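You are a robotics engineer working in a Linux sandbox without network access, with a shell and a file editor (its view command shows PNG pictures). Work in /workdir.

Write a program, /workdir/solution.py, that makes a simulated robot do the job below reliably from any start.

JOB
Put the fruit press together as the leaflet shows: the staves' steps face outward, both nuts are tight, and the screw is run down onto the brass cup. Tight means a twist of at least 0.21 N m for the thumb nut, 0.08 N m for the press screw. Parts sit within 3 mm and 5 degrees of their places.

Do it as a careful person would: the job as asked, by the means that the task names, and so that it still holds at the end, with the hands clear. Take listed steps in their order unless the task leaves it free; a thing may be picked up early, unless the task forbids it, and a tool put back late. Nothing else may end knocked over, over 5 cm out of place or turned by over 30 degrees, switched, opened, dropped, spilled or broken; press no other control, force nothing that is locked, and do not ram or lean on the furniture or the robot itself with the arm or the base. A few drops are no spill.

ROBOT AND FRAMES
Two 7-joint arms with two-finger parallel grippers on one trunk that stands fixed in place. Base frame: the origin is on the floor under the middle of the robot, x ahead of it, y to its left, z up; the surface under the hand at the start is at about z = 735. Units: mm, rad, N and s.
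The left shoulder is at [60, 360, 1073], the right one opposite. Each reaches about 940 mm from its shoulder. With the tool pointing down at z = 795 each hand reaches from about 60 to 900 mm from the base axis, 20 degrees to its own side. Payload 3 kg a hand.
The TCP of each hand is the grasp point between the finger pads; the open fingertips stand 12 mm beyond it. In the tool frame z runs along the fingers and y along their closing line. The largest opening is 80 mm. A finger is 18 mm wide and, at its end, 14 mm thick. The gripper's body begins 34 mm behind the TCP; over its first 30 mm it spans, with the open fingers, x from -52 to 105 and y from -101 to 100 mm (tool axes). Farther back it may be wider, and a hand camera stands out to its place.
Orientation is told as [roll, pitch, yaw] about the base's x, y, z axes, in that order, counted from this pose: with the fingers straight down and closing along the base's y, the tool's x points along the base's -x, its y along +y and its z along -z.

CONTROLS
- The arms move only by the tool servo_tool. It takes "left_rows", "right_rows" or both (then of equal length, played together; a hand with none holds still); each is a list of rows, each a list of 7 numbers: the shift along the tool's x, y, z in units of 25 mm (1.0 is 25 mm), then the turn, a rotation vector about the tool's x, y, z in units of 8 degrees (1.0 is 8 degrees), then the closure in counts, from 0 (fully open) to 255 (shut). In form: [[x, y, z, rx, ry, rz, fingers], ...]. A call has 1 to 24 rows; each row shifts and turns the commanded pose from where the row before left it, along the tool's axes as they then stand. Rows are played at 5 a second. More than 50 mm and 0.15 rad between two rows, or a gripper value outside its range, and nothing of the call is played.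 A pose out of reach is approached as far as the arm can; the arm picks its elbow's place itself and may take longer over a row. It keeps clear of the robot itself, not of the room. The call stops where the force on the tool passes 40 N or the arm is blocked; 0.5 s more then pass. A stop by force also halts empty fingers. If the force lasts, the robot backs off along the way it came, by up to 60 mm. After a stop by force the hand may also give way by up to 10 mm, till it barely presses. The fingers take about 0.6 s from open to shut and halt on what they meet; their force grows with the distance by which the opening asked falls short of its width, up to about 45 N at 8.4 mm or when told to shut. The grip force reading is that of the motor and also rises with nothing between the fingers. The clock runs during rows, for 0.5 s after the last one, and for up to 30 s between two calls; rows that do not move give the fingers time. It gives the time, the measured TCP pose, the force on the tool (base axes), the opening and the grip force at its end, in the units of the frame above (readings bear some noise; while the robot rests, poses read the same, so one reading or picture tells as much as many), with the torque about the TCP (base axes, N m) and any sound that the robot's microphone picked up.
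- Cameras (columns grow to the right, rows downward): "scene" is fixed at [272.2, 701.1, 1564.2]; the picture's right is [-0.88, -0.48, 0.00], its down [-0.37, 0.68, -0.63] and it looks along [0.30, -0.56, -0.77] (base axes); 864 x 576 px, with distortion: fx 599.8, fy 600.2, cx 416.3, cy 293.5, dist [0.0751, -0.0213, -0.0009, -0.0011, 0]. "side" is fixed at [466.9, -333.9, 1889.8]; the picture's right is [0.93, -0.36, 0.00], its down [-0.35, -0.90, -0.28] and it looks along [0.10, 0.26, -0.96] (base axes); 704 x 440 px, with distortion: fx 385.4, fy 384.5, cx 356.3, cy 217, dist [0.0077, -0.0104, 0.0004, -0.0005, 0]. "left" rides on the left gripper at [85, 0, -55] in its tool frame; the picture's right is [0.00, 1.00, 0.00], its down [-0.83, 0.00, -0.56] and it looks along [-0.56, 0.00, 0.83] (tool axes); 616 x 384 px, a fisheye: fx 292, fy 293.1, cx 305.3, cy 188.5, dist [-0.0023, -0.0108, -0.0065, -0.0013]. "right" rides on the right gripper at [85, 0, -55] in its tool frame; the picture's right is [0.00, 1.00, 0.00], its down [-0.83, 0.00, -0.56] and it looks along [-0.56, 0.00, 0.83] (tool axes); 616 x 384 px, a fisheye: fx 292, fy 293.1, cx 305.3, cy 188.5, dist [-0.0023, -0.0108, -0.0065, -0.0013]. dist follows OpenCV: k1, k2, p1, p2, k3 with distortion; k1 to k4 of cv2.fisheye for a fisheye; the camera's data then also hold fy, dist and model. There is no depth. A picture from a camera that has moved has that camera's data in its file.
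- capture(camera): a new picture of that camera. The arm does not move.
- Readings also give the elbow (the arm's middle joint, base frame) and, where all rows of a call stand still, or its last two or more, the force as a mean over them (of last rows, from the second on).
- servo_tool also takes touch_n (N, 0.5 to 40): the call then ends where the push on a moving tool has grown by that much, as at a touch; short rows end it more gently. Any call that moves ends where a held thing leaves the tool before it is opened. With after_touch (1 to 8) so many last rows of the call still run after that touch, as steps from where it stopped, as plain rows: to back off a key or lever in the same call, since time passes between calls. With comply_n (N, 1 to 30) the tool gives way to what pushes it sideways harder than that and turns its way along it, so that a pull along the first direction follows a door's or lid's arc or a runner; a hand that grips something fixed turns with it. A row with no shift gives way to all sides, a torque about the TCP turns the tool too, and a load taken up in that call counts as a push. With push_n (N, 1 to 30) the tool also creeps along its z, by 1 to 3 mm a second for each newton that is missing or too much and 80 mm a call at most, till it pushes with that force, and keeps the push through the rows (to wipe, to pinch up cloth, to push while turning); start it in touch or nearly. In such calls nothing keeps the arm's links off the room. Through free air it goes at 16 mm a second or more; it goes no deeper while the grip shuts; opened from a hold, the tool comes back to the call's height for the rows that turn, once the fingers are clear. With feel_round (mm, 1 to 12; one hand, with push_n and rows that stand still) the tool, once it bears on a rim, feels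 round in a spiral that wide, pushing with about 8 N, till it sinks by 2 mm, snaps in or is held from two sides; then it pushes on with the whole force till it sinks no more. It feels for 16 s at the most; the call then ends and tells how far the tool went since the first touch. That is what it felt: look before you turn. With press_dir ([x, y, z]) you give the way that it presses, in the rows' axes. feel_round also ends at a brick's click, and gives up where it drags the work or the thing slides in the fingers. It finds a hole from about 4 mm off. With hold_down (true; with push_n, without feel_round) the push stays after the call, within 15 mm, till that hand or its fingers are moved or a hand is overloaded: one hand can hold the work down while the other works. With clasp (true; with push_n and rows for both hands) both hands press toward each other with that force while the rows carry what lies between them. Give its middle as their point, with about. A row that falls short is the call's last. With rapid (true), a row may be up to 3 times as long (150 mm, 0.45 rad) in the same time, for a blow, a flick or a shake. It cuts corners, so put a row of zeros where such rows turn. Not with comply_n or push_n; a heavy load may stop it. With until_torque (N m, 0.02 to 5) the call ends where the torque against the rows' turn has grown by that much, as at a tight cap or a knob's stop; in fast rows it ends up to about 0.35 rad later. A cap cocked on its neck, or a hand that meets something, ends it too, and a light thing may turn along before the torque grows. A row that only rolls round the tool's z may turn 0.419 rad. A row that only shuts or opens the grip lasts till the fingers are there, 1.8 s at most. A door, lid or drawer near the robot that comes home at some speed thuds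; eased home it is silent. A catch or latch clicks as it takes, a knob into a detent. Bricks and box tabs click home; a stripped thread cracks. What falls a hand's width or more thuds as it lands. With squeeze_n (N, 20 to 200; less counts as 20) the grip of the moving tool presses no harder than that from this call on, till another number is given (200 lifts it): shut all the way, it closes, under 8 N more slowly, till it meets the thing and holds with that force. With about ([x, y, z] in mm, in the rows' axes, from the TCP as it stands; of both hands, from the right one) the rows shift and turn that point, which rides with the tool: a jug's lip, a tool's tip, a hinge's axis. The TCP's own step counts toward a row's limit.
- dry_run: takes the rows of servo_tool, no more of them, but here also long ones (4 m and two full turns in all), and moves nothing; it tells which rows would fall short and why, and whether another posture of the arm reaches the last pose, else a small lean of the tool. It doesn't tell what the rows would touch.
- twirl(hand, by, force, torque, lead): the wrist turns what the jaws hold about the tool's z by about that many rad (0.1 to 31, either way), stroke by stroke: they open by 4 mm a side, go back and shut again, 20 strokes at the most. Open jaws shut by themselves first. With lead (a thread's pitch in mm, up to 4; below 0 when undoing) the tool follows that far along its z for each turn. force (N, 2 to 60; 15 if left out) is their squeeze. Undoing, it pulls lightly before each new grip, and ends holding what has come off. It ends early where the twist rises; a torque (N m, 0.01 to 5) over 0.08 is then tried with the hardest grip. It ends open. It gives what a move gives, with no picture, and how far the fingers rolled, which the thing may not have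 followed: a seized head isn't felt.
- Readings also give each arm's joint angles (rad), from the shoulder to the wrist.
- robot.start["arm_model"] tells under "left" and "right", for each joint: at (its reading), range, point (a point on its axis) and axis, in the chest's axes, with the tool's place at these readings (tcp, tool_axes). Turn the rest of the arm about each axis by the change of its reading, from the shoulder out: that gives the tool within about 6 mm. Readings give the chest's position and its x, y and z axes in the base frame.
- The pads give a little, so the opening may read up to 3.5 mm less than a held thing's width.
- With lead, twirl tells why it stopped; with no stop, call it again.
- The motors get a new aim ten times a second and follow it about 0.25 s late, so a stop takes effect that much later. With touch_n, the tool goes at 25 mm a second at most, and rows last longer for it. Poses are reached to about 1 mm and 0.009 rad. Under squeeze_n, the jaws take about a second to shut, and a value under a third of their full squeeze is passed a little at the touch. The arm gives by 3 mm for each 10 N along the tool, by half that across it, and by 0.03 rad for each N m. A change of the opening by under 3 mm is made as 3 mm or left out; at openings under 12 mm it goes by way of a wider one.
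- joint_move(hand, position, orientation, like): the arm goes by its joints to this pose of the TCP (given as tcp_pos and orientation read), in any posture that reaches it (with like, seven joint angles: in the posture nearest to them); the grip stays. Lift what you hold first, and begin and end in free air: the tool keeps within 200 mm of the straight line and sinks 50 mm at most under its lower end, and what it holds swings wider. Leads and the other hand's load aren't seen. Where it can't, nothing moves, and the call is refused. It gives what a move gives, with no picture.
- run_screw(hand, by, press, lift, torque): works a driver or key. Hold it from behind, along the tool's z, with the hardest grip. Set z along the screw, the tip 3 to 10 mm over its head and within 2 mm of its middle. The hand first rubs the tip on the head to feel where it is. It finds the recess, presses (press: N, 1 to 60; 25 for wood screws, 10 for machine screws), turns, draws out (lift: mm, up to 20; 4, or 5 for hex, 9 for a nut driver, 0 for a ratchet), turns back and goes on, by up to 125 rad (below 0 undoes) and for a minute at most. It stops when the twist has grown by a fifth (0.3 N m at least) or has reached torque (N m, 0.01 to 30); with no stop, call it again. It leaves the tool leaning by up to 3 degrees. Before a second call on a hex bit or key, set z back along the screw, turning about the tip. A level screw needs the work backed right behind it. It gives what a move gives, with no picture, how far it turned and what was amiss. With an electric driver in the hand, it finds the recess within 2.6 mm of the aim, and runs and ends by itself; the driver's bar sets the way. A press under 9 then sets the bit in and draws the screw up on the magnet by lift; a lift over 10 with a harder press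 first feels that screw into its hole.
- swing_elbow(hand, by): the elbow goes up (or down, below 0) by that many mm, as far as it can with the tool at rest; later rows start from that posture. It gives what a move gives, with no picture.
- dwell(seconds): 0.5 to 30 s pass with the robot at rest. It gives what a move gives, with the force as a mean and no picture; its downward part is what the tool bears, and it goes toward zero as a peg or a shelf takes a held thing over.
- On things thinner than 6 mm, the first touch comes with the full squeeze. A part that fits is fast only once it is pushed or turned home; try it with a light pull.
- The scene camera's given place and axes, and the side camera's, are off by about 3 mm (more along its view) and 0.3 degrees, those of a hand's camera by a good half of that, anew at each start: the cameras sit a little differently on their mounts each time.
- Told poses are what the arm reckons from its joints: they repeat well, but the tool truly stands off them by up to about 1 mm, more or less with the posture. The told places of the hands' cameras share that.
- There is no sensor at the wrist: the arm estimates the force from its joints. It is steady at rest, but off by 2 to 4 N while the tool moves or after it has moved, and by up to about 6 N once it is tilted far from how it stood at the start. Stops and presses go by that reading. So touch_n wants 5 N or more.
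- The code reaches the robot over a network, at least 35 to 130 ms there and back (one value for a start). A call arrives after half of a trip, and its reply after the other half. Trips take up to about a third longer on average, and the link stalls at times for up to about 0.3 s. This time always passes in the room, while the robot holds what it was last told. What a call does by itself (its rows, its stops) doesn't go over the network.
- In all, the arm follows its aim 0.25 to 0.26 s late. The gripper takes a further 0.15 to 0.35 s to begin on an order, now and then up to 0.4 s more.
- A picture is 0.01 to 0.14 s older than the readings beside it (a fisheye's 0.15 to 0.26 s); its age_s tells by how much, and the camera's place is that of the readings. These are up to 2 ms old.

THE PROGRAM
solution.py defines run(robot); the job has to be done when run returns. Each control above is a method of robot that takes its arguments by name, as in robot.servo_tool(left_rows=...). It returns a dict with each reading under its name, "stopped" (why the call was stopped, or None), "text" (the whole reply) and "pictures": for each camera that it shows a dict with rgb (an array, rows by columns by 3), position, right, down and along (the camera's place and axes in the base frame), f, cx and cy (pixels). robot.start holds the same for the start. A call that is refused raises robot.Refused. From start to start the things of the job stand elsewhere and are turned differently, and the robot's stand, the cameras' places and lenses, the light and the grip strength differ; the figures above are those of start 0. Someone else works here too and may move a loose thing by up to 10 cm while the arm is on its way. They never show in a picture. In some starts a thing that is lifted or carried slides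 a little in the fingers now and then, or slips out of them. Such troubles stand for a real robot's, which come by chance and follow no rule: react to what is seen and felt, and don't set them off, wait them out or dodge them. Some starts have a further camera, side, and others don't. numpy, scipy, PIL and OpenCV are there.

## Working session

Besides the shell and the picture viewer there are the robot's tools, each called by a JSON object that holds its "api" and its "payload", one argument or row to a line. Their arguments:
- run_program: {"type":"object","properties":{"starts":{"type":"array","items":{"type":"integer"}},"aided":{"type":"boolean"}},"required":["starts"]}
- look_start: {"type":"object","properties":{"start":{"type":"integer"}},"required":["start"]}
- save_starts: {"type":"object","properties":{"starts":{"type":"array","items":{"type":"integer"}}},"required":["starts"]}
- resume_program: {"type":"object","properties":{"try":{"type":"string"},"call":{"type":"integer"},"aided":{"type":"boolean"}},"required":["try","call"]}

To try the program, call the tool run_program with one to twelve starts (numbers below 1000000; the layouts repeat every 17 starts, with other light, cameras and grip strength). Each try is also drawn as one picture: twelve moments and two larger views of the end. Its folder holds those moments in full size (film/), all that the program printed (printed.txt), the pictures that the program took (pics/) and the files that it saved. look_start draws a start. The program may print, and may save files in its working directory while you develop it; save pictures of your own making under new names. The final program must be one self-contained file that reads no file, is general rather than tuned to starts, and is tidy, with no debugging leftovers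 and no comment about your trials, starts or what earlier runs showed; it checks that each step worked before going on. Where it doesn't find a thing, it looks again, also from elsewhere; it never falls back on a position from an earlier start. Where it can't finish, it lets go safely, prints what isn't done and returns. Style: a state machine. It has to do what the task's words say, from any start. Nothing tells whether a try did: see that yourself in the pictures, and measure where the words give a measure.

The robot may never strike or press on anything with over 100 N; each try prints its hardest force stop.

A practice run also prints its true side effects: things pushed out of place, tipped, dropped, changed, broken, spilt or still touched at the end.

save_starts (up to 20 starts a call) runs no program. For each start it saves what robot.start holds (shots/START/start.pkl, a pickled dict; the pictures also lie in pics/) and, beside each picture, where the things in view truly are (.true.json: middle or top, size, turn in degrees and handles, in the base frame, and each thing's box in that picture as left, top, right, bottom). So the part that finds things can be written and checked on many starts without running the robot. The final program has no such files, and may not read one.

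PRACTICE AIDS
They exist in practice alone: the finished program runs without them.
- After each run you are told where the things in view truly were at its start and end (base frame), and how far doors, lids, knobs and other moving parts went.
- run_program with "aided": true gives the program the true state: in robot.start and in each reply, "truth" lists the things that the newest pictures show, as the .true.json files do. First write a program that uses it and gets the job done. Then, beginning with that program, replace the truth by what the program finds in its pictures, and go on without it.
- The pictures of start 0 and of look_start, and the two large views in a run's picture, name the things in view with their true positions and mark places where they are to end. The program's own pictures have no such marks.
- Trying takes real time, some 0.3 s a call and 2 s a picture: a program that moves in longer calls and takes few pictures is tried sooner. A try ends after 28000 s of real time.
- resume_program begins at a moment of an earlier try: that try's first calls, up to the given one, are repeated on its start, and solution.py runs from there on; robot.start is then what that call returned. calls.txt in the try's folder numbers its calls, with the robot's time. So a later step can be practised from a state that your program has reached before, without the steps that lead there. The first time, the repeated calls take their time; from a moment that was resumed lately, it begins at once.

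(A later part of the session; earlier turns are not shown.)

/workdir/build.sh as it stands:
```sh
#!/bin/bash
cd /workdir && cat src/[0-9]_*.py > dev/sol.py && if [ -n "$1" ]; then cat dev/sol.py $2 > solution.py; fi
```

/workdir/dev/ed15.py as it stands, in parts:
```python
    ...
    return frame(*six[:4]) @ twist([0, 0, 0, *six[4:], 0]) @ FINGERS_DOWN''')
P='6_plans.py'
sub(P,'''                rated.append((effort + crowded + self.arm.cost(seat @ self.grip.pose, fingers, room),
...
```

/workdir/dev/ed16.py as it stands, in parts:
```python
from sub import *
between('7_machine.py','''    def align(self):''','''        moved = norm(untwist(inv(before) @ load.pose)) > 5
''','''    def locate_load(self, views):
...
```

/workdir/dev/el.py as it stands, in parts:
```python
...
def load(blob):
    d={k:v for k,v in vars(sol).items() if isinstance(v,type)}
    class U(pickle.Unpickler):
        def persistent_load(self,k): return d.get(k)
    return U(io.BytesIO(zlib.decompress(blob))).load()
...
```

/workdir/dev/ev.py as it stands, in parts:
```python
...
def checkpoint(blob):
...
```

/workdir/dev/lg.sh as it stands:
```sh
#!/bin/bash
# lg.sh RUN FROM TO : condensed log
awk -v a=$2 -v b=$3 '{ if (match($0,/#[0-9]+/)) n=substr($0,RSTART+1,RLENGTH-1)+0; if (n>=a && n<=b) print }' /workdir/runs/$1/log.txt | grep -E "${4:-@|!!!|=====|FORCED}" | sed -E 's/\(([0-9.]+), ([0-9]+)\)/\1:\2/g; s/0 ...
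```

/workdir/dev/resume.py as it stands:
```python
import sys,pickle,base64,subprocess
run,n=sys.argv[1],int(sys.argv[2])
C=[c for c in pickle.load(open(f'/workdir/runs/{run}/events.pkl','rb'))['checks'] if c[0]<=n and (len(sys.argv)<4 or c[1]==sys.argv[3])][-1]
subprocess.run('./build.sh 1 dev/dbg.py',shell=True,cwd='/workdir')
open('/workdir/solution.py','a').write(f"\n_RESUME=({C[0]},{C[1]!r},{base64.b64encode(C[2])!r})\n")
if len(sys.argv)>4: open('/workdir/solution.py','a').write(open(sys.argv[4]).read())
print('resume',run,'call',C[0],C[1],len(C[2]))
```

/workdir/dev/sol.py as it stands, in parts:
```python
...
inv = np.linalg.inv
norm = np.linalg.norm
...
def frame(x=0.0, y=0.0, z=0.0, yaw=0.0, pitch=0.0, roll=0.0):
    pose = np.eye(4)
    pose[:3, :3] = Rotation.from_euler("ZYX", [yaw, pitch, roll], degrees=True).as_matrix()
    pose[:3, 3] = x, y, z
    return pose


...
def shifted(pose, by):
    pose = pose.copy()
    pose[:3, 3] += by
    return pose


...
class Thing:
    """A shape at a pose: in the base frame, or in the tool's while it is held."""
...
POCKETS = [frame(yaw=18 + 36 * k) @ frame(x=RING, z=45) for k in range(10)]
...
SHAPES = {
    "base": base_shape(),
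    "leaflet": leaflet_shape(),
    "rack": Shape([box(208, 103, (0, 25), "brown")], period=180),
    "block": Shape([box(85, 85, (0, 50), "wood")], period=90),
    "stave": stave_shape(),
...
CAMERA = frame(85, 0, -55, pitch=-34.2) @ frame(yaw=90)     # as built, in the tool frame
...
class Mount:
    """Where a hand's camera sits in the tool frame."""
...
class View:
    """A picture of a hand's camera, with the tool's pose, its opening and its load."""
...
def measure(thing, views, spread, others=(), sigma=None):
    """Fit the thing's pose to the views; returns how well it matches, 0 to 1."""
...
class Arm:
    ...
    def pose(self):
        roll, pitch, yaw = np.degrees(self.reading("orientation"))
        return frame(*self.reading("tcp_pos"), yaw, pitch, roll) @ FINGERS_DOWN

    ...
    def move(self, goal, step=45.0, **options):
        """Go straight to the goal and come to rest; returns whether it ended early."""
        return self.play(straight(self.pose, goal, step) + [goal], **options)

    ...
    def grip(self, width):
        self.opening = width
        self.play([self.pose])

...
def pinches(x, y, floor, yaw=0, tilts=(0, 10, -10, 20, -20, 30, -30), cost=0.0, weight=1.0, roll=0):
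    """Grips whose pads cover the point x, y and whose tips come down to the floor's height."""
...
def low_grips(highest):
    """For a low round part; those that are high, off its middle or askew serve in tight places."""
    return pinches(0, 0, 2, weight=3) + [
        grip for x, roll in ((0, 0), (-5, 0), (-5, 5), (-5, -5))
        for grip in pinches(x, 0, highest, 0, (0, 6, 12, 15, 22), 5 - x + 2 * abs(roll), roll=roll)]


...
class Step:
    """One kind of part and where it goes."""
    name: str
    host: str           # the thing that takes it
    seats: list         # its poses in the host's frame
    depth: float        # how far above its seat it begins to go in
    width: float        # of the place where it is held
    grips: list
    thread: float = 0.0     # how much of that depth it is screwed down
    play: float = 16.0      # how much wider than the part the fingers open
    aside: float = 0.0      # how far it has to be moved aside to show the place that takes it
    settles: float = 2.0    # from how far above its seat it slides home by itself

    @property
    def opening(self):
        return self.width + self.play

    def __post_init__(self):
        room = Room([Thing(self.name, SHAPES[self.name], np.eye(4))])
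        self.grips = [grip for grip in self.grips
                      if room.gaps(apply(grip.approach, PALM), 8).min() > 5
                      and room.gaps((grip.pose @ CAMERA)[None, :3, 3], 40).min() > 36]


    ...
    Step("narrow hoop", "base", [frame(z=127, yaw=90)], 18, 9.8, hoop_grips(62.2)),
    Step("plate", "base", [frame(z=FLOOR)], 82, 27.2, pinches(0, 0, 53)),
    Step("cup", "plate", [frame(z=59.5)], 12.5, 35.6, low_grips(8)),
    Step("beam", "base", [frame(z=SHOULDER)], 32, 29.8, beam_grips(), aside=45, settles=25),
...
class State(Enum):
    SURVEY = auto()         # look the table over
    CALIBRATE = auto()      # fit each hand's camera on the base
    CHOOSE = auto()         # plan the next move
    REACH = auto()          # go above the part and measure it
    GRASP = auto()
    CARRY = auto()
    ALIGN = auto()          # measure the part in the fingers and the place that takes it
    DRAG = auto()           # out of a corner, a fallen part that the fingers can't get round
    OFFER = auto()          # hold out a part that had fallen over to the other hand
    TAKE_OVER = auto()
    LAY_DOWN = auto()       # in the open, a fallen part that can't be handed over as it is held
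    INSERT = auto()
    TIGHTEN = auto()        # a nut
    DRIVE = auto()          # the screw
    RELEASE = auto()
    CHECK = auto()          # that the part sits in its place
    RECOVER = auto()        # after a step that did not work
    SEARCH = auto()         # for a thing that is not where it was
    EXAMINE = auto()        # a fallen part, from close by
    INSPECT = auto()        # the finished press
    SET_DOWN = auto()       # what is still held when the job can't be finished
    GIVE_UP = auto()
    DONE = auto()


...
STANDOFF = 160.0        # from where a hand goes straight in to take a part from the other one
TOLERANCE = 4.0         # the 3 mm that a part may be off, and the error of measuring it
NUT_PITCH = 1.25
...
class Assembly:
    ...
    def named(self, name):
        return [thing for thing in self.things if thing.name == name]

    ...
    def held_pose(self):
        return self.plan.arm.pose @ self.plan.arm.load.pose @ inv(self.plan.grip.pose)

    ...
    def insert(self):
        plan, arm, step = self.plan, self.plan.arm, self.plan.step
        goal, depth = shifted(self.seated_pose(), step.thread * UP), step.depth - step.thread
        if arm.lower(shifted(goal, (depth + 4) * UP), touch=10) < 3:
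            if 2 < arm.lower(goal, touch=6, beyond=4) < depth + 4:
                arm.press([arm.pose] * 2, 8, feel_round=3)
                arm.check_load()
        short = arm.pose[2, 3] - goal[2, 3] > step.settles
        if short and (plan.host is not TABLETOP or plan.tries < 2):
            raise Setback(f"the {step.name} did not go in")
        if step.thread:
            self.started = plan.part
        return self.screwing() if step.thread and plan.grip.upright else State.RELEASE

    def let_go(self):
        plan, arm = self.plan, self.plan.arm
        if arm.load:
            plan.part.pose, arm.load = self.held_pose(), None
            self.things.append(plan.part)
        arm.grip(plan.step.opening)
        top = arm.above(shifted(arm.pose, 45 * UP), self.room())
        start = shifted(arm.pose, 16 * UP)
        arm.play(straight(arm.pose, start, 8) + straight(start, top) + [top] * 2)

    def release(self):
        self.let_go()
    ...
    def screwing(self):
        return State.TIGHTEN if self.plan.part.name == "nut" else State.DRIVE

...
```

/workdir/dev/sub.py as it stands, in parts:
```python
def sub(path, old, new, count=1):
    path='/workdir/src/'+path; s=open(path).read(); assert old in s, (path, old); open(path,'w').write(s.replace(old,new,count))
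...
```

```bash
cd /workdir/dev && cat ev.py | head -40; sed -n 222,285p ../runs/044_start139/calls.txt | awk '{printf "%s:%s ", $1, $4}'; echo; ls ../runs/044_start139/pics/*.png | xargs -n1 basename | sed -n 62,92p | tr '\n' ' '; grep -n "=====\|CHECK\|INSERT" ../runs/042_start122/log.txt | sed -n 36,48p; dev/lg.sh 2>/dev/null; awk '/===== plate/,/===== beam/' ../runs/042_start122/log.txt | cut -c1-190
```

```text
from dv import *
import sys, os
class Run:
    def __init__(s,name):
        s.dir=glob.glob(f'/workdir/runs/{name}*')[0] if '_' in name else None
        if os.path.isdir(f'/workdir/runs/{name}'): s.dir=f'/workdir/runs/{name}'
        s.D=pickle.load(open(s.dir+'/events.pkl','rb')); s.events=s.D['events']
        pics=[f for f in sorted(glob.glob(s.dir+'/pics/*.png'),key=lambda f:int(f.split('/')[-1].split('_')[0])) if '/000_' not in f]
        looks=s.D.get('looks')
        if looks is None:
            caps=[int(l.split()[0]) for l in open(s.dir+'/calls.txt') if 'capture' in l]; s.pic=dict(zip(caps,pics)); s.looks={}
        else:
            s.looks={l['n']:l for l in looks}; s.pic=dict(zip([l['n'] for l in looks],pics[-len(looks):]))
    def view(s,n,e=None):
        e=s.looks.get(n) or e; f=s.pic[n]
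        d=json.load(open(f.replace('.png','.json'))); d['rgb']=cv2.imread(f)[:,:,::-1].copy()
        return View(d,e['pose'],Mount(s.D['mounts'][e['side']].copy()),e['w'])
    def case(s,e,which='after'):
        v=s.view(e['n'][0],e)
        mk=lambda name,pose,held:Thing(name,SHAPES[name].moved(inv(e['grip'])) if held else SHAPES[name],pose,held)
        t=mk(e['name'],e[which],e['held']); others=[mk(n,p,False) for n,p in e['things']]
        if e['load'] and not e['held']: others.append(mk(*e['load'],True))
        return v,t,others
    def at(s,n,name=None): return [e for e in s.events if e['n'][0]==n and name in(None,e['name'])]
if __name__=='__main__':
    R=Run(sys.argv[1]); ims=[]
    for a in sys.argv[2:]:
        n,*o=a.split(':'); o=o+['']*3
        if o[0]=='raw':
            im=cv2.imread(R.pic[int(n)]); ims.append(cv2.resize(im[:,116:500],(500,500))); continue
        e=R.at(int(n))[int(o[0] or 0)]; v,t,others=R.case(e,'before' if o[1]=='b' else 'after')
        ims.append(show(v,[t],others,size=500,gain=1.6)); cv2.putText(ims[-1],f"{n} {t.name} {e['m']:.2f}",(5,18),0,.6,(255,255,255),2)
    c=min(3,len(ims)); ims+=[ims[0]*0]*(-len(ims)%c)
    cv2.imwrite('/workdir/out/a.png',np.vstack([np.hstack(ims[i:i+c]) for i in range(0,len(ims),c)]))
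def checkpoint(blob):
    import io,zlib
    d={'shape'+k:v for k,v in SHAPES.items()}; d.update({k:v for k,v in vars(sol).items() if isinstance(v,type)})
    for s in STEPS:
        d['step'+s.name]=s; d.update({'grip%s%d'%(s.name,i):g for i,g in enumerate(s.grips)})
    class U(pickle.Unpickler):
222:capture 223:servo_tool 224:servo_tool 225:servo_tool 226:servo_tool 227:capture 228:servo_tool 229:capture 230:servo_tool 231:servo_tool 232:servo_tool 233:servo_tool 234:capture 235:servo_tool 236:capture 237:dry_run 238:servo_tool 239:capture 240:servo_tool 241:servo_tool 242:servo_tool 243:capture 244:servo_tool 245:capture 246:servo_tool 247:servo_tool 248:servo_tool 249:servo_tool 250:servo_tool 251:capture 252:servo_tool 253:capture 254:dry_run 255:servo_tool 256:capture 257:servo_tool 258:servo_tool 259:servo_tool 260:capture 261:servo_tool 262:capture 263:servo_tool 264:servo_tool 265:servo_tool 266:servo_tool 267:capture 268:servo_tool 269:joint_move 270:servo_tool 271:capture 272:dry_run 273:servo_tool 274:capture 275:servo_tool 276:servo_tool 277:servo_tool 278:capture 279:servo_tool 280:capture 281:servo_tool 282:servo_tool 283:servo_tool 284:servo_tool 285:capture 
211_left.png 215_left.png 220_left.png 222_left.png 228_left.png 231_left.png 234_left.png 238_left.png 240_left.png 247_left.png 250_left.png 253_left.png 259_left.png 261_left.png 266_left.png 268_left.png 272_left.png 276_left.png 278_left.png 284_left.png 287_left.png 290_left.png 294_left.png 296_left.png 301_left.png 306_right.png 309_right.png 313_right.png 315_right.png 320_right.png 323_right.png 360:CHECK after #235 cpu 122
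363:===== plate left grip [-1.0 0.0 66.4 0.0 0.0 -10.0] () seat [0 0 63 0 0 35]
379:INSERT after #247 cpu 126
386:CHECK after #252 cpu 126
389:===== cup left grip [-1.0 0.0 15.4 0.0 0.0 -10.0] () seat [0 0 60 0 0 0]
406:INSERT after #264 cpu 137
412:CHECK after #268 cpu 137
415:===== beam right grip [-1.0 0.0 18.4 0.0 0.0 -10.0] () seat [0 0 172 0 0 180]
433:INSERT after #282 cpu 139
440:CHECK after #287 cpu 139
443:===== nut right grip [-1.0 0.0 15.4 0.0 0.0 -10.0] () seat [98 0 190 0 0 180]
459:INSERT after #299 cpu 142
465:CHECK after #303 cpu 142
===== plate left grip [-1.0 0.0 66.4 0.0 0.0 -10.0] () seat [0 0 63 0 0 35]
REACH after #236 cpu 125
  #237 t553 l 15  [508.1 -95.7 845.6 -90.0 -0.1 -10.1] F[-0.4 -1.1 -0.6] Tz -0.02 w 43.8  
    @238 plate m0.73 [0.7 -0.5 0.0 0.0 0.0 0.0] -> [508.0 -97.4 735.0 -90.0]
GRASP after #239 cpu 125
  #240 t556 l 11 touch_n=8 [508.2 -95.8 801.9 -90.0 -0.1 -10.1] F[-0.5 -1.9 -0.9] Tz 0.11 w 43.8  
    @241 plate m0.54 [-0.2 0.0 0.0 0.0 0.0 0.0] -> [508.0 -97.1 735.0 -90.0]
  #242 t559 l 1  [508.0 -95.8 801.9 -90.0 -0.1 -10.1] F[-0.5 -2.0 -0.9] Tz 0.1 w 27.0  
CARRY after #242 cpu 125
  #243 t560 l 4  [507.9 -95.9 826.0 -90.0 -0.1 -10.1] F[0.2 -1.4 -2.4] Tz -0.16 w 27.0  
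  #244 t564 l 14  [725.7 -6.1 971.9 -55.5 0.4 -10.0] F[0.5 -1.7 -1.6] Tz 0.09 w 27.0  
ALIGN after #244 cpu 125
  #246 t565 l 3  [728.0 4.9 970.2 -55.7 0.4 -10.0] F[-0.5 -2.3 -2.2] Tz 0.04 w 27.0  
    @247 plate(held) m0.72 [-0.2 -0.1 -0.9 -0.1 0.7 0.0] -> [-0.2 -0.1 -0.9 -0.1 0.7 0.0]
    @247 base m0.78 [0.1 -0.0 0.0 0.0 0.0 -0.1] -> [726.7 -7.0 735.1 -90.9]
    @247 base m0.79 [0.0 -0.0 0.1 0.0 0.0 0.0] -> [726.6 -7.0 735.2 -90.9]
INSERT after #247 cpu 126
  #248 t568 l 9 touch_n=10 [725.0 -5.8 950.3 -56.1 -0.0 -10.6] F[0.3 -1.0 -1.4] Tz 0.05 w 27.0  
  #249 t574 l 24 touch_n=6 [726.9 -7.6 882.3 -55.6 -0.5 -10.7] F[-1.0 -1.8 -0.8] Tz 0.11 w 27.0  
  #250 t576 l 9 touch_n=6 [727.5 -8.7 864.9 -55.5 -0.1 -10.8] F[-0.5 0.2 -0.9] Tz 0.15 w 27.2  stopped in row 9 (left hand): TOUCH
RELEASE after #250 cpu 126
  #251 t577 l 1  [727.5 -8.7 865.0 -55.5 -0.1 -10.8] F[-0.4 0.2 -0.7] Tz 0.14 w 43.2  
  #252 t579 l 5  [727.3 -8.2 909.5 -55.5 -0.1 -10.8] F[-0.9 -1.7 -2.2] Tz -0.04 w 43.2  
CHECK after #252 cpu 126
    @253 plate m0.78 [-0.7 0.0 -0.7 -0.0 -0.2 -0.0] -> [727.7 -9.1 798.8 -55.6]
CHOOSE after #253 cpu 126
===== cup left grip [-1.0 0.0 15.4 0.0 0.0 -10.0] () seat [0 0 60 0 0 0]
REACH after #253 cpu 137
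  #254 t594 l 17  [540.6 -227.3 807.5 -84.9 0.1 -9.9] F[0.6 -1.0 -0.9] Tz -0.01 w 51.2  
    @255 cup m0.90 [-0.0 -0.0 0.0 0.0 0.0 -0.0] -> [540.8 -228.1 735.0 -85.0]
GRASP after #256 cpu 137
  #257 t598 l 14 touch_n=8 [540.3 -227.8 750.8 -84.9 0.1 -10.0] F[-0.2 -1.0 -1.0] Tz 0.11 w 51.2  
    @258 cup m0.66 [0.3 0.1 0.0 0.0 0.0 -0.0] -> [540.9 -228.4 735.0 -85.0]
  #259 t600 l 1  [540.7 -227.4 751.0 -84.9 -0.2 -10.2] F[-0.6 -1.2 -0.8] Tz 0.1 w 35.8  
CARRY after #259 cpu 137
  #260 t601 l 4  [541.0 -227.6 774.5 -84.9 -0.2 -10.2] F[-0.1 -1.0 -1.5] Tz -0.1 w 35.8  
  #261 t606 l 18  [727.1 -9.0 902.7 -55.8 0.1 -10.3] F[-0.4 -1.7 -1.3] Tz 0.1 w 35.8  
ALIGN after #261 cpu 137
  #263 t607 l 3  [729.1 2.1 913.2 -55.8 0.1 -10.3] F[-1.6 -2.3 -1.5] Tz 0.0 w 35.8  
    @264 cup(held) m0.83 [0.7 0.0 0.1 0.1 1.2 -0.0] -> [0.7 0.0 0.1 0.1 1.2 -0.0]
    @264 base m0.71 [0.1 0.2 0.0 0.0 0.0 0.2] -> [726.8 -7.1 735.2 -90.6]
    @264 plate m0.74 [-0.1 -0.2 0.0 -0.0 0.0 -0.0] -> [727.7 -9.3 798.8 -55.4]
    @264 plate m0.75 [-0.0 0.0 0.0 0.0 0.0 -0.0] -> [727.7 -9.2 798.8 -55.4]
INSERT after #264 cpu 137
  #265 t610 l 9 touch_n=10 [728.3 -8.5 890.7 -55.4 -0.2 -11.4] F[0.7 -0.7 -1.5] Tz 0.0 w 35.8  
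  #266 t612 l 9 touch_n=6 [727.1 -8.8 874.3 -55.4 0.4 -11.8] F[-0.3 -1.3 -0.3] Tz -0.08 w 35.8  stopped in row 8 (left hand): TOUCH
RELEASE after #266 cpu 137
  #267 t614 l 1  [727.1 -8.8 874.3 -55.4 0.4 -11.8] F[-0.4 -1.3 -0.5] Tz -0.08 w 51.7  
  #268 t616 l 5  [726.9 -8.8 919.2 -55.4 0.4 -11.8] F[0.1 -0.9 0.0] Tz -0.15 w 51.7  
CHECK after #268 cpu 137
    @269 cup m0.82 [0.4 -0.3 -0.9 -0.0 0.9 -0.0] -> [727.5 -9.7 857.9 -55.3]
CHOOSE after #269 cpu 137
===== beam right grip [-1.0 0.0 18.4 0.0 0.0 -10.0] () seat [0 0 172 0 0 180]
```

```bash
cd /workdir/dev && sed -n 40,60p ev.py && cat > q2.py <<'E'
from ev import *
np.set_printoptions(precision=1,suppress=True,linewidth=200)
rows=[]
for r in sorted(glob.glob('../runs/0[34][0-9]_*')):
    if r[8:11]<'038': continue
    try: D=pickle.load(open(r+'/events.pkl','rb'))
    except Exception as e: continue
    got={}
    for n,state,blob in D['checks']:
        if state!='RELEASE': continue
        A=checkpoint(blob); 
        if not isinstance(A,dict): A=A.__dict__
        p=A['plan']
        if p.part.name in('plate','cup') and p.host.name!='table':
            b=[t for t in A['things'] if t.name=='base'][0]
            held=p.arm.pose@p.arm.load.pose@inv(p.grip.pose)
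            ref=(held@frame(z=5))
            got[p.part.name]=(inv(b.pose)@ref)[:2,3]
            got[p.part.name+'_t']=(inv(b.pose)@p.target)[:2,3]
    for e in D['events']:
        if e['name'] in('plate','cup') and not e['held']:
            b=[p for n,p in e['things'] if n=='base']
            if not b: continue
            d=(inv(b[0])@e['after'])[:3,3]
            if norm(d[:2])<10: got[e['name'][0]+str(len(e['n']))]=d[:2]
    keys=['plate','p1','p2','cup_t','cup','c1','p4','c4']
    if all(k in got for k in keys):
        rows.append([got[k] for k in keys])
        if max(norm(got[k]) for k in keys)>2.1: print(r[8:],*[f'{k}{got[k]}' for k in keys])
R=np.array(rows); rms=lambda a:np.sqrt((a**2).sum(-1).mean()).round(2)
print(len(R),{k:rms(R[:,i]) for i,k in enumerate(keys)})
print('p1-plate',rms(R[:,1]-R[:,0]),'p2-plate',rms(R[:,2]-R[:,0]),'cup-cup_t',rms(R[:,4]-R[:,3]),'c1-cup',rms(R[:,5]-R[:,4]),'c4-cup',rms(R[:,7]-R[:,4]),'c4-c1',rms(R[:,7]-R[:,5]),'p4-p2',rms(R[:,6]-R[:,2]), 'mean c4',R[:,7].mean(0), 'mean p4',R[:,6].mean(0))
E
python3 q2.py
```

```text
    class U(pickle.Unpickler):
        def persistent_load(self,k): return d.get(k)
    A=Assembly.__new__(Assembly); A.__dict__.update(U(io.BytesIO(zlib.decompress(blob))).load()); return A
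038_start83 plate[ 0.3 -0.2] p1[-0.4 -0.1] p2[-1.3  1.1] cup_t[-1.6  1.6] cup[-1.5  1.5] c1[-2.1  1.7] p4[-1.6  1.8] c4[-0.8  1.9]
038_start90 plate[-1.6  0.4] p1[-2.   0.7] p2[-2.1  0.6] cup_t[-1.8  0.3] cup[-2.1  0.6] c1[-1.7 -0.3] p4[-1.9  0.7] c4[-1.4  0.7]
038_start93 plate[0.7 0. ] p1[0.3 0.5] p2[0.5 0.5] cup_t[0.8 0.3] cup[1.3 1.4] c1[2. 1.] p4[1.3 0.9] c4[1.9 1.1]
039_start88 plate[-0.1  0.2] p1[0.3 0.2] p2[1.1 0.1] cup_t[0.7 0.5] cup[0.6 1.3] c1[0.1 1.2] p4[1.  1.2] c4[1.2 1.8]
040_start105 plate[0.4 0.2] p1[ 0.5 -0.1] p2[1.4 0.8] cup_t[1.2 1.1] cup[1.1 0.4] c1[1.4 0.7] p4[1.4 1.4] c4[1.8 1.1]
040_start116 plate[-0.4  1.1] p1[-0.8  1.6] p2[-1.1  1.7] cup_t[-0.9  1.5] cup[-0.8  2. ] c1[-0.7  1.5] p4[-0.5  2. ] c4[-0.4  2.8]
042_start119 plate[-1.3 -0.4] p1[-1.6 -0.7] p2[-1.6 -0.6] cup_t[-1.3 -0.3] cup[-1.8 -0.9] c1[-2.2 -1. ] p4[-2.4 -1. ] c4[-2.2 -1. ]
042_start122 plate[2.7 1.5] p1[2.1 1.1] p2[2.1 0.9] cup_t[1.9 0.7] cup[2.  0.7] c1[2.6 0.7] p4[2.3 1.6] c4[2.9 1.5]
043_start128 plate[1.4 1.4] p1[1.3 1.1] p2[0.8 1.4] cup_t[0.3 1.2] cup[0.5 1.2] c1[0.3 1.2] p4[-0.2  1.9] c4[-0.3  2.3]
47 {'plate': np.float64(1.04), 'p1': np.float64(1.23), 'p2': np.float64(1.15), 'cup_t': np.float64(1.04), 'cup': np.float64(1.17), 'c1': np.float64(1.29), 'p4': np.float64(1.26), 'c4': np.float64(1.39)}
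p1-plate 0.57 p2-plate 0.88 cup-cup_t 0.6 c1-cup 0.46 c4-cup 0.94 c4-c1 0.97 p4-p2 0.82 mean c4 [0.3 0.6] mean p4 [-0.   0.6]
```

```bash
cd /workdir/dev && cat > q3.py <<'E'
from dv import *
import sys
np.set_printoptions(precision=1,suppress=True,linewidth=200)
d0='../runs/044_start139/pics/'
def view(f,w=50):
    d=json.load(open(d0+f+'.json')); d['rgb']=cv2.imread(d0+f+'.png')[:,:,::-1].copy()
    c=np.eye(4); c[:3,:3]=Rotation.from_matrix(np.array([d['right'],d['down'],d['along']]).T).as_matrix(); c[:3,3]=d['position']
    return View(d,c@inv(CAMERA),Mount(CAMERA.copy()),w)
for fs,what in ((['284_left'],'plate check'),(['294_left','296_left'],'cup align'),(['301_left'],'cup check'),(['313_right','315_right'],'beam align'),(['320_right'],'beam check'),(['414_right'],'nut 1'),(['474_left'],'nut 2'),(['484_right','486_right'],'screw align'),(['638_right','640_right','642_right','644_right'],'end')):
    V=[view(f) for f in fs]
    base=Thing('base',SHAPES['base'],frame(726,-8,735,-91))
    def others(cup,beam):
        o=[Thing('stave',SHAPES['stave'],base.pose@p) for p in POCKETS]+[Thing('h',SHAPES['narrow hoop'],base.pose@frame(z=127,yaw=90))]
        if beam: o.append(Thing('beam',SHAPES['beam'],base.pose@frame(z=172)))
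        return o
    n=int(fs[0][:3]); o=others(n>300,n>318)
    measure(base,V,(5,5,4,0,0,2),o); mb=measure(base,V,(2,2,2,0.3,0.3,1),o); o=others(n>300,n>318)+[base]
    out=[what,'base',base.pose[:3,3],round(mb,2)]
    for name,z in (('plate',63),('cup',122.5)):
        if name=='cup' and n<300: continue
        t=Thing(name,SHAPES[name],base.pose@frame(z=z)); m=measure(t,V,(4,4,1,0,0,0),o)
        out+=[name,(t.pose-base.pose)[:2,3],round(m,2)]
    print(*out)
E
python3 q3.py
```

```text
plate check base [724.9  -7.8 734.1] 0.76 plate [-0.7 -1.3] 0.7
cup align base [726.9  -8.3 734.6] 0.64 plate [ 0.  -1.8] 0.65
cup check base [727.   -8.  734.4] 0.69 plate [ 1.  -3.1] 0.52 cup [ 0.6 -3.2] 0.76
beam align base [727.2  -7.9 735.9] 0.31 plate [ 1.3 -2.7] 0.05 cup [ 0.5 -2.3] 0.19
beam check base [727.   -8.1 735.7] 0.69 plate [ 0.7 -1.3] 0.95 cup [-0.1  0.2] 0.0
nut 1 base [725.4  -7.8 736.4] 0.72 plate [ 1.3 -2.2] 0.56 cup [ 0.7 -3.7] 0.82
nut 2 base [724.9  -9.  733.4] 0.65 plate [ 1.1 -4. ] 0.53 cup [ 0.4 -3.8] 0.82
screw align base [726.   -8.7 735.6] 0.65 plate [ 0.6 -2.1] 0.84 cup [-0.1  0.1] 0.0
end base [725.8  -8.1 735.7] 0.61 plate [ 1.1 -2.5] 0.57 cup [ 0.6 -3.3] 0.72
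```

```bash
cd /workdir/dev && cp ../solution.py sol_044_clean.py && python3 - <<'E'
from sub import *
sub('7_machine.py','''    INSERT = auto()
''','''    INSERT = auto()
    CENTRE = auto()         # a part that has play in its seat
''')
sub('7_machine.py','''            self.started = plan.part
        return self.screwing() if step.thread and plan.grip.upright else State.RELEASE
''','''            self.started = plan.part
            return self.screwing() if plan.grip.upright else State.RELEASE
        return State.CENTRE if step.loose else State.RELEASE

    def centre(self):
        """Slide the plate onto the base's axis: by its stem, and once more by the cup on it."""
        plan, arm, (base,) = self.plan, self.plan.arm, self.named("base")
        plan.host.pose = shifted(plan.host.pose, (base.pose - plan.host.pose)[:3, 3] * (1, 1, 0))
        for _ in range(4):
            miss = (plan.target - self.held_pose())[:3, 3] * (1, 1, 0)
            if norm(miss) < CENTRED or arm.move(shifted(arm.pose, miss), touch_n=10):
                break
        return State.RELEASE
''')
sub('7_machine.py','''TOLERANCE = 4.0 ''','''CENTRED = 0.6           # how far off the base's axis a loose part may be let go
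TOLERANCE = 4.0 ''')
sub('6_plans.py','''slides home by itself
''','''slides home by itself
    loose: bool = False     # whether it can slide about in its seat
''')
sub('6_plans.py','pinches(0, 0, 53)),','pinches(0, 0, 53), loose=True),')
sub('6_plans.py','35.6, low_grips(8)),','35.6, low_grips(8), loose=True),')
E
cat > t_cup.py <<'E'
_choose0 = Assembly.choose
def choose(self):
    if any(p.name == 'cup' for p in self.fitted): return State.DONE
    return _choose0(self)
Assembly.choose = choose
E
cd .. && python3 dev/resume.py 042_start122 247 INSERT dev/t_cup.py && awk 'length>100' dev/sol.py; grep -n "def insert" -A28 dev/sol.py
```

```text
resume 042_start122 call 247 INSERT 5197
1877:    def insert(self):
1878-        plan, arm, step = self.plan, self.plan.arm, self.plan.step
1879-        goal, depth = shifted(self.seated_pose(), step.thread * UP), step.depth - step.thread
1880-        if arm.lower(shifted(goal, (depth + 4) * UP), touch=10) < 3:
1881-            if 2 < arm.lower(goal, touch=6, beyond=4) < depth + 4:
1882-                arm.press([arm.pose] * 2, 8, feel_round=3)
1883-                arm.check_load()
1884-        short = arm.pose[2, 3] - goal[2, 3] > step.settles
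1885-        if short and (plan.host is not TABLETOP or plan.tries < 2):
1886-            raise Setback(f"the {step.name} did not go in")
1887-        if step.thread:
1888-            self.started = plan.part
1889-            return self.screwing() if plan.grip.upright else State.RELEASE
1890-        return State.CENTRE if step.loose else State.RELEASE
1891-
1892-    def centre(self):
1893-        """Slide the plate onto the base's axis: by its stem, and once more by the cup on it."""
1894-        plan, arm, (base,) = self.plan, self.plan.arm, self.named("base")
1895-        plan.host.pose = shifted(plan.host.pose, (base.pose - plan.host.pose)[:3, 3] * (1, 1, 0))
1896-        for _ in range(4):
1897-            miss = (plan.target - self.held_pose())[:3, 3] * (1, 1, 0)
1898-            if norm(miss) < CENTRED or arm.move(shifted(arm.pose, miss), touch_n=10):
1899-                break
1900-        return State.RELEASE
1901-
1902-    def let_go(self):
1903-        plan, arm = self.plan, self.plan.arm
1904-        if arm.load:
1905-            plan.part.pose, arm.load = self.held_pose(), None
```

```bash
cd /workdir && cat >> dev/t_cup.py <<'E'
_insert0 = Assembly.insert
def insert(self):
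    self.plan.step.loose = self.plan.step.name in ('plate', 'cup')
    return _insert0(self)
Assembly.insert = insert
E
python3 dev/resume.py 042_start122 247 INSERT dev/t_cup.py
```

```text
resume 042_start122 call 247 INSERT 5197
```

{"api": "resume_program", "payload": {
  "try": "042_start122",
  "call": 247
}}

```text
start 122: the program ran to its end; ended at 617 s after 24 calls; force stops 0; side effects: none; picture: runs/045_start122/film.png
truly, at the start (base frame, mm): press base middle [717.0, -7.0, 837.0], turned -91.0 degrees; stave middle [547.0, 250.0, 793.0], turned -92.0 degrees; stave middle [546.0, 198.0, 793.0], turned -92.0 degrees; stave middle [589.0, 249.0, 793.0], turned -92.0 degrees; stave middle [588.0, 197.0, 793.0], turned -92.0 degrees; stave middle [631.0, 247.0, 793.0], turned -92.0 degrees; stave middle [630.0, 195.0, 793.0], turned -92.0 degrees; stave middle [673.0, 246.0, 793.0], turned -92.0 degrees; stave middle [672.0, 194.0, 793.0], turned -92.0 degrees; stave middle [715.0, 245.0, 793.0], turned -92.0 degrees; stave middle [714.0, 193.0, 793.0], turned -92.0 degrees; wide hoop middle [545.0, 419.0, 743.0], turned 89.0 degrees; narrow hoop middle [783.0, 434.0, 743.0], turned -59.0 degrees; pressing plate middle [508.0, -96.0, 771.0], turned 28.0 degrees; thrust cup middle [541.0, -228.0, 743.0], turned 119.0 degrees; press beam middle [682.0, -387.0, 748.0], turned -64.0 degrees
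truly, at the end (base frame, mm): press base middle [717.0, -7.0, 837.0], turned -91.0 degrees; stave middle [671.0, -6.0, 830.0], turned -91.0 degrees; stave middle [772.0, -41.0, 830.0], turned 53.0 degrees; stave middle [710.0, 47.0, 830.0], turned -163.0 degrees; stave middle [743.0, -60.0, 830.0], turned 17.0 degrees; stave middle [772.0, 25.0, 830.0], turned 125.0 degrees; stave middle [744.0, 46.0, 830.0], turned 161.0 degrees; stave middle [783.0, -7.0, 830.0], turned 89.0 degrees; stave middle [708.0, -60.0, 830.0], turned -20.0 degrees; stave middle [682.0, 26.0, 830.0], turned -126.0 degrees; stave middle [681.0, -39.0, 830.0], turned -55.0 degrees; wide hoop middle [726.0, -7.0, 806.0], turned -1.0 degrees; narrow hoop middle [729.0, -6.0, 870.0], turned 0.0 degrees; pressing plate middle [727.0, -7.0, 834.0], turned 63.0 degrees; thrust cup middle [727.0, -7.0, 866.0], turned 149.0 degrees; press beam middle [682.0, -387.0, 748.0], turned -64.0 degrees
time 617.1 cpu 13
```

```bash
cd /workdir && cut -c1-190 runs/045_start122/log.txt
```

```text
INSERT after #247 cpu 1
  #248 t568 l 9 touch_n=10 [725.2 -5.8 949.9 -56.1 -0.0 -10.6] F[0.4 -1.2 -2.2] Tz 0.06 w 27.0  
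  #249 t573 l 24 touch_n=6 [727.0 -7.2 882.0 -55.6 -0.5 -10.7] F[0.8 -1.1 -1.1] Tz 0.05 w 27.0  
  #250 t576 l 9 touch_n=6 [727.3 -8.3 865.0 -55.5 -0.1 -10.8] F[0.6 -0.2 -0.6] Tz 0.08 w 27.2  stopped in row 9 (left hand): TOUCH
CENTRE after #250 cpu 1
  #251 t576 l 2 touch_n=10 [726.0 -5.9 865.0 -55.5 -0.1 -10.8] F[-0.6 -2.6 -1.3] Tz 0.06 w 27.2  
RELEASE after #251 cpu 1
  #252 t578 l 1  [726.0 -5.8 865.0 -55.5 -0.1 -10.8] F[-0.6 -2.3 -1.2] Tz 0.08 w 43.2  
  #253 t579 l 5  [726.2 -5.6 910.2 -55.5 -0.1 -10.8] F[-0.5 -0.9 -1.5] Tz -0.09 w 43.2  
CHECK after #253 cpu 1
    @254 plate m0.76 [-0.4 0.0 -0.6 -0.1 -0.3 -0.0] -> [726.4 -6.5 798.9 -55.6]
CHOOSE after #254 cpu 1
===== cup left grip [-1.0 0.0 15.4 0.0 0.0 -10.0] () seat [0 0 60 0 0 0]
REACH after #254 cpu 12
  #255 t594 l 17  [540.1 -227.3 807.2 -84.7 -0.0 -9.9] F[0.2 -1.1 -0.9] Tz -0.06 w 51.2  
    @256 cup m0.90 [0.2 -0.1 0.0 0.0 0.0 -0.0] -> [540.7 -228.4 735.0 -85.0]
GRASP after #257 cpu 12
  #258 t598 l 14 touch_n=8 [540.4 -228.1 750.2 -85.2 -0.0 -9.9] F[0.1 -0.9 0.1] Tz 0.2 w 51.2  
    @259 cup m0.75 [-0.1 0.1 0.0 0.0 0.0 -0.0] -> [540.8 -228.2 735.0 -85.0]
  #260 t600 l 1  [540.3 -228.1 750.1 -85.2 -0.1 -9.9] F[-0.1 -1.0 -0.2] Tz 0.21 w 35.8  
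CARRY after #260 cpu 12
  #261 t601 l 4  [540.4 -228.1 773.7 -85.2 -0.1 -9.9] F[-0.5 -0.2 -1.7] Tz -0.05 w 35.8  
  #262 t606 l 20  [726.0 -5.2 902.5 -55.8 -0.0 -10.6] F[-0.6 -1.0 -0.4] Tz 0.06 w 35.8  
ALIGN after #262 cpu 12
  #264 t608 l 3  [727.7 5.7 914.5 -55.8 0.0 -10.5] F[0.6 -1.4 -2.3] Tz 0.02 w 35.8  
    @265 cup(held) m0.84 [1.2 0.0 -0.7 0.0 0.7 -0.0] -> [1.2 0.0 -0.7 0.0 0.7 -0.0]
    @265 base m0.68 [0.2 0.2 0.0 0.0 0.0 0.7] -> [726.9 -7.2 735.2 -90.2]
    @265 plate m0.72 [-0.4 -0.2 0.0 -0.0 0.0 -0.0] -> [726.2 -6.5 798.9 -54.9]
    @265 plate m0.72 [0.1 -0.0 -0.0 -0.0 -0.0 -0.0] -> [726.3 -6.5 798.9 -54.9]
INSERT after #265 cpu 13
  #266 t611 l 9 touch_n=10 [727.1 -6.5 889.5 -54.8 0.1 -11.0] F[0.5 -1.8 -1.4] Tz 0.05 w 35.8  
  #267 t613 l 9 touch_n=6 [725.3 -5.9 873.3 -54.8 -0.4 -11.1] F[0.0 -1.8 0.4] Tz 0.06 w 35.8  stopped in row 9 (left hand): TOUCH
CENTRE after #267 cpu 13
  #268 t614 l 2 touch_n=10 [726.7 -7.2 873.4 -54.8 -0.4 -11.1] F[0.4 -1.1 -0.1] Tz 0.0 w 35.8  
RELEASE after #268 cpu 13
  #269 t616 l 1  [726.8 -7.2 873.4 -54.8 -0.4 -11.1] F[0.8 -1.5 -0.3] Tz 0.0 w 51.7  
  #270 t617 l 5  [726.3 -6.8 918.0 -54.8 -0.4 -11.1] F[-0.3 -0.9 -0.5] Tz -0.07 w 51.7  
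CHECK after #270 cpu 13
    @271 cup m0.81 [-0.0 -0.0 -0.5 0.7 0.9 0.0] -> [726.5 -7.1 858.0 -54.8]
```

```bash
cd /workdir && ./build.sh 1 && cp -r src dev/src_046 && tail -4 solution.py && grep -c "debug\|pickle\|truth" solution.py; python3 -c "import ast;ast.parse(open('solution.py').read())"; md5sum solution.py
```

```text
def run(robot):
    Assembly(robot).run()
0
3611233550ca791ba7584a787ea3e86b  solution.py
```

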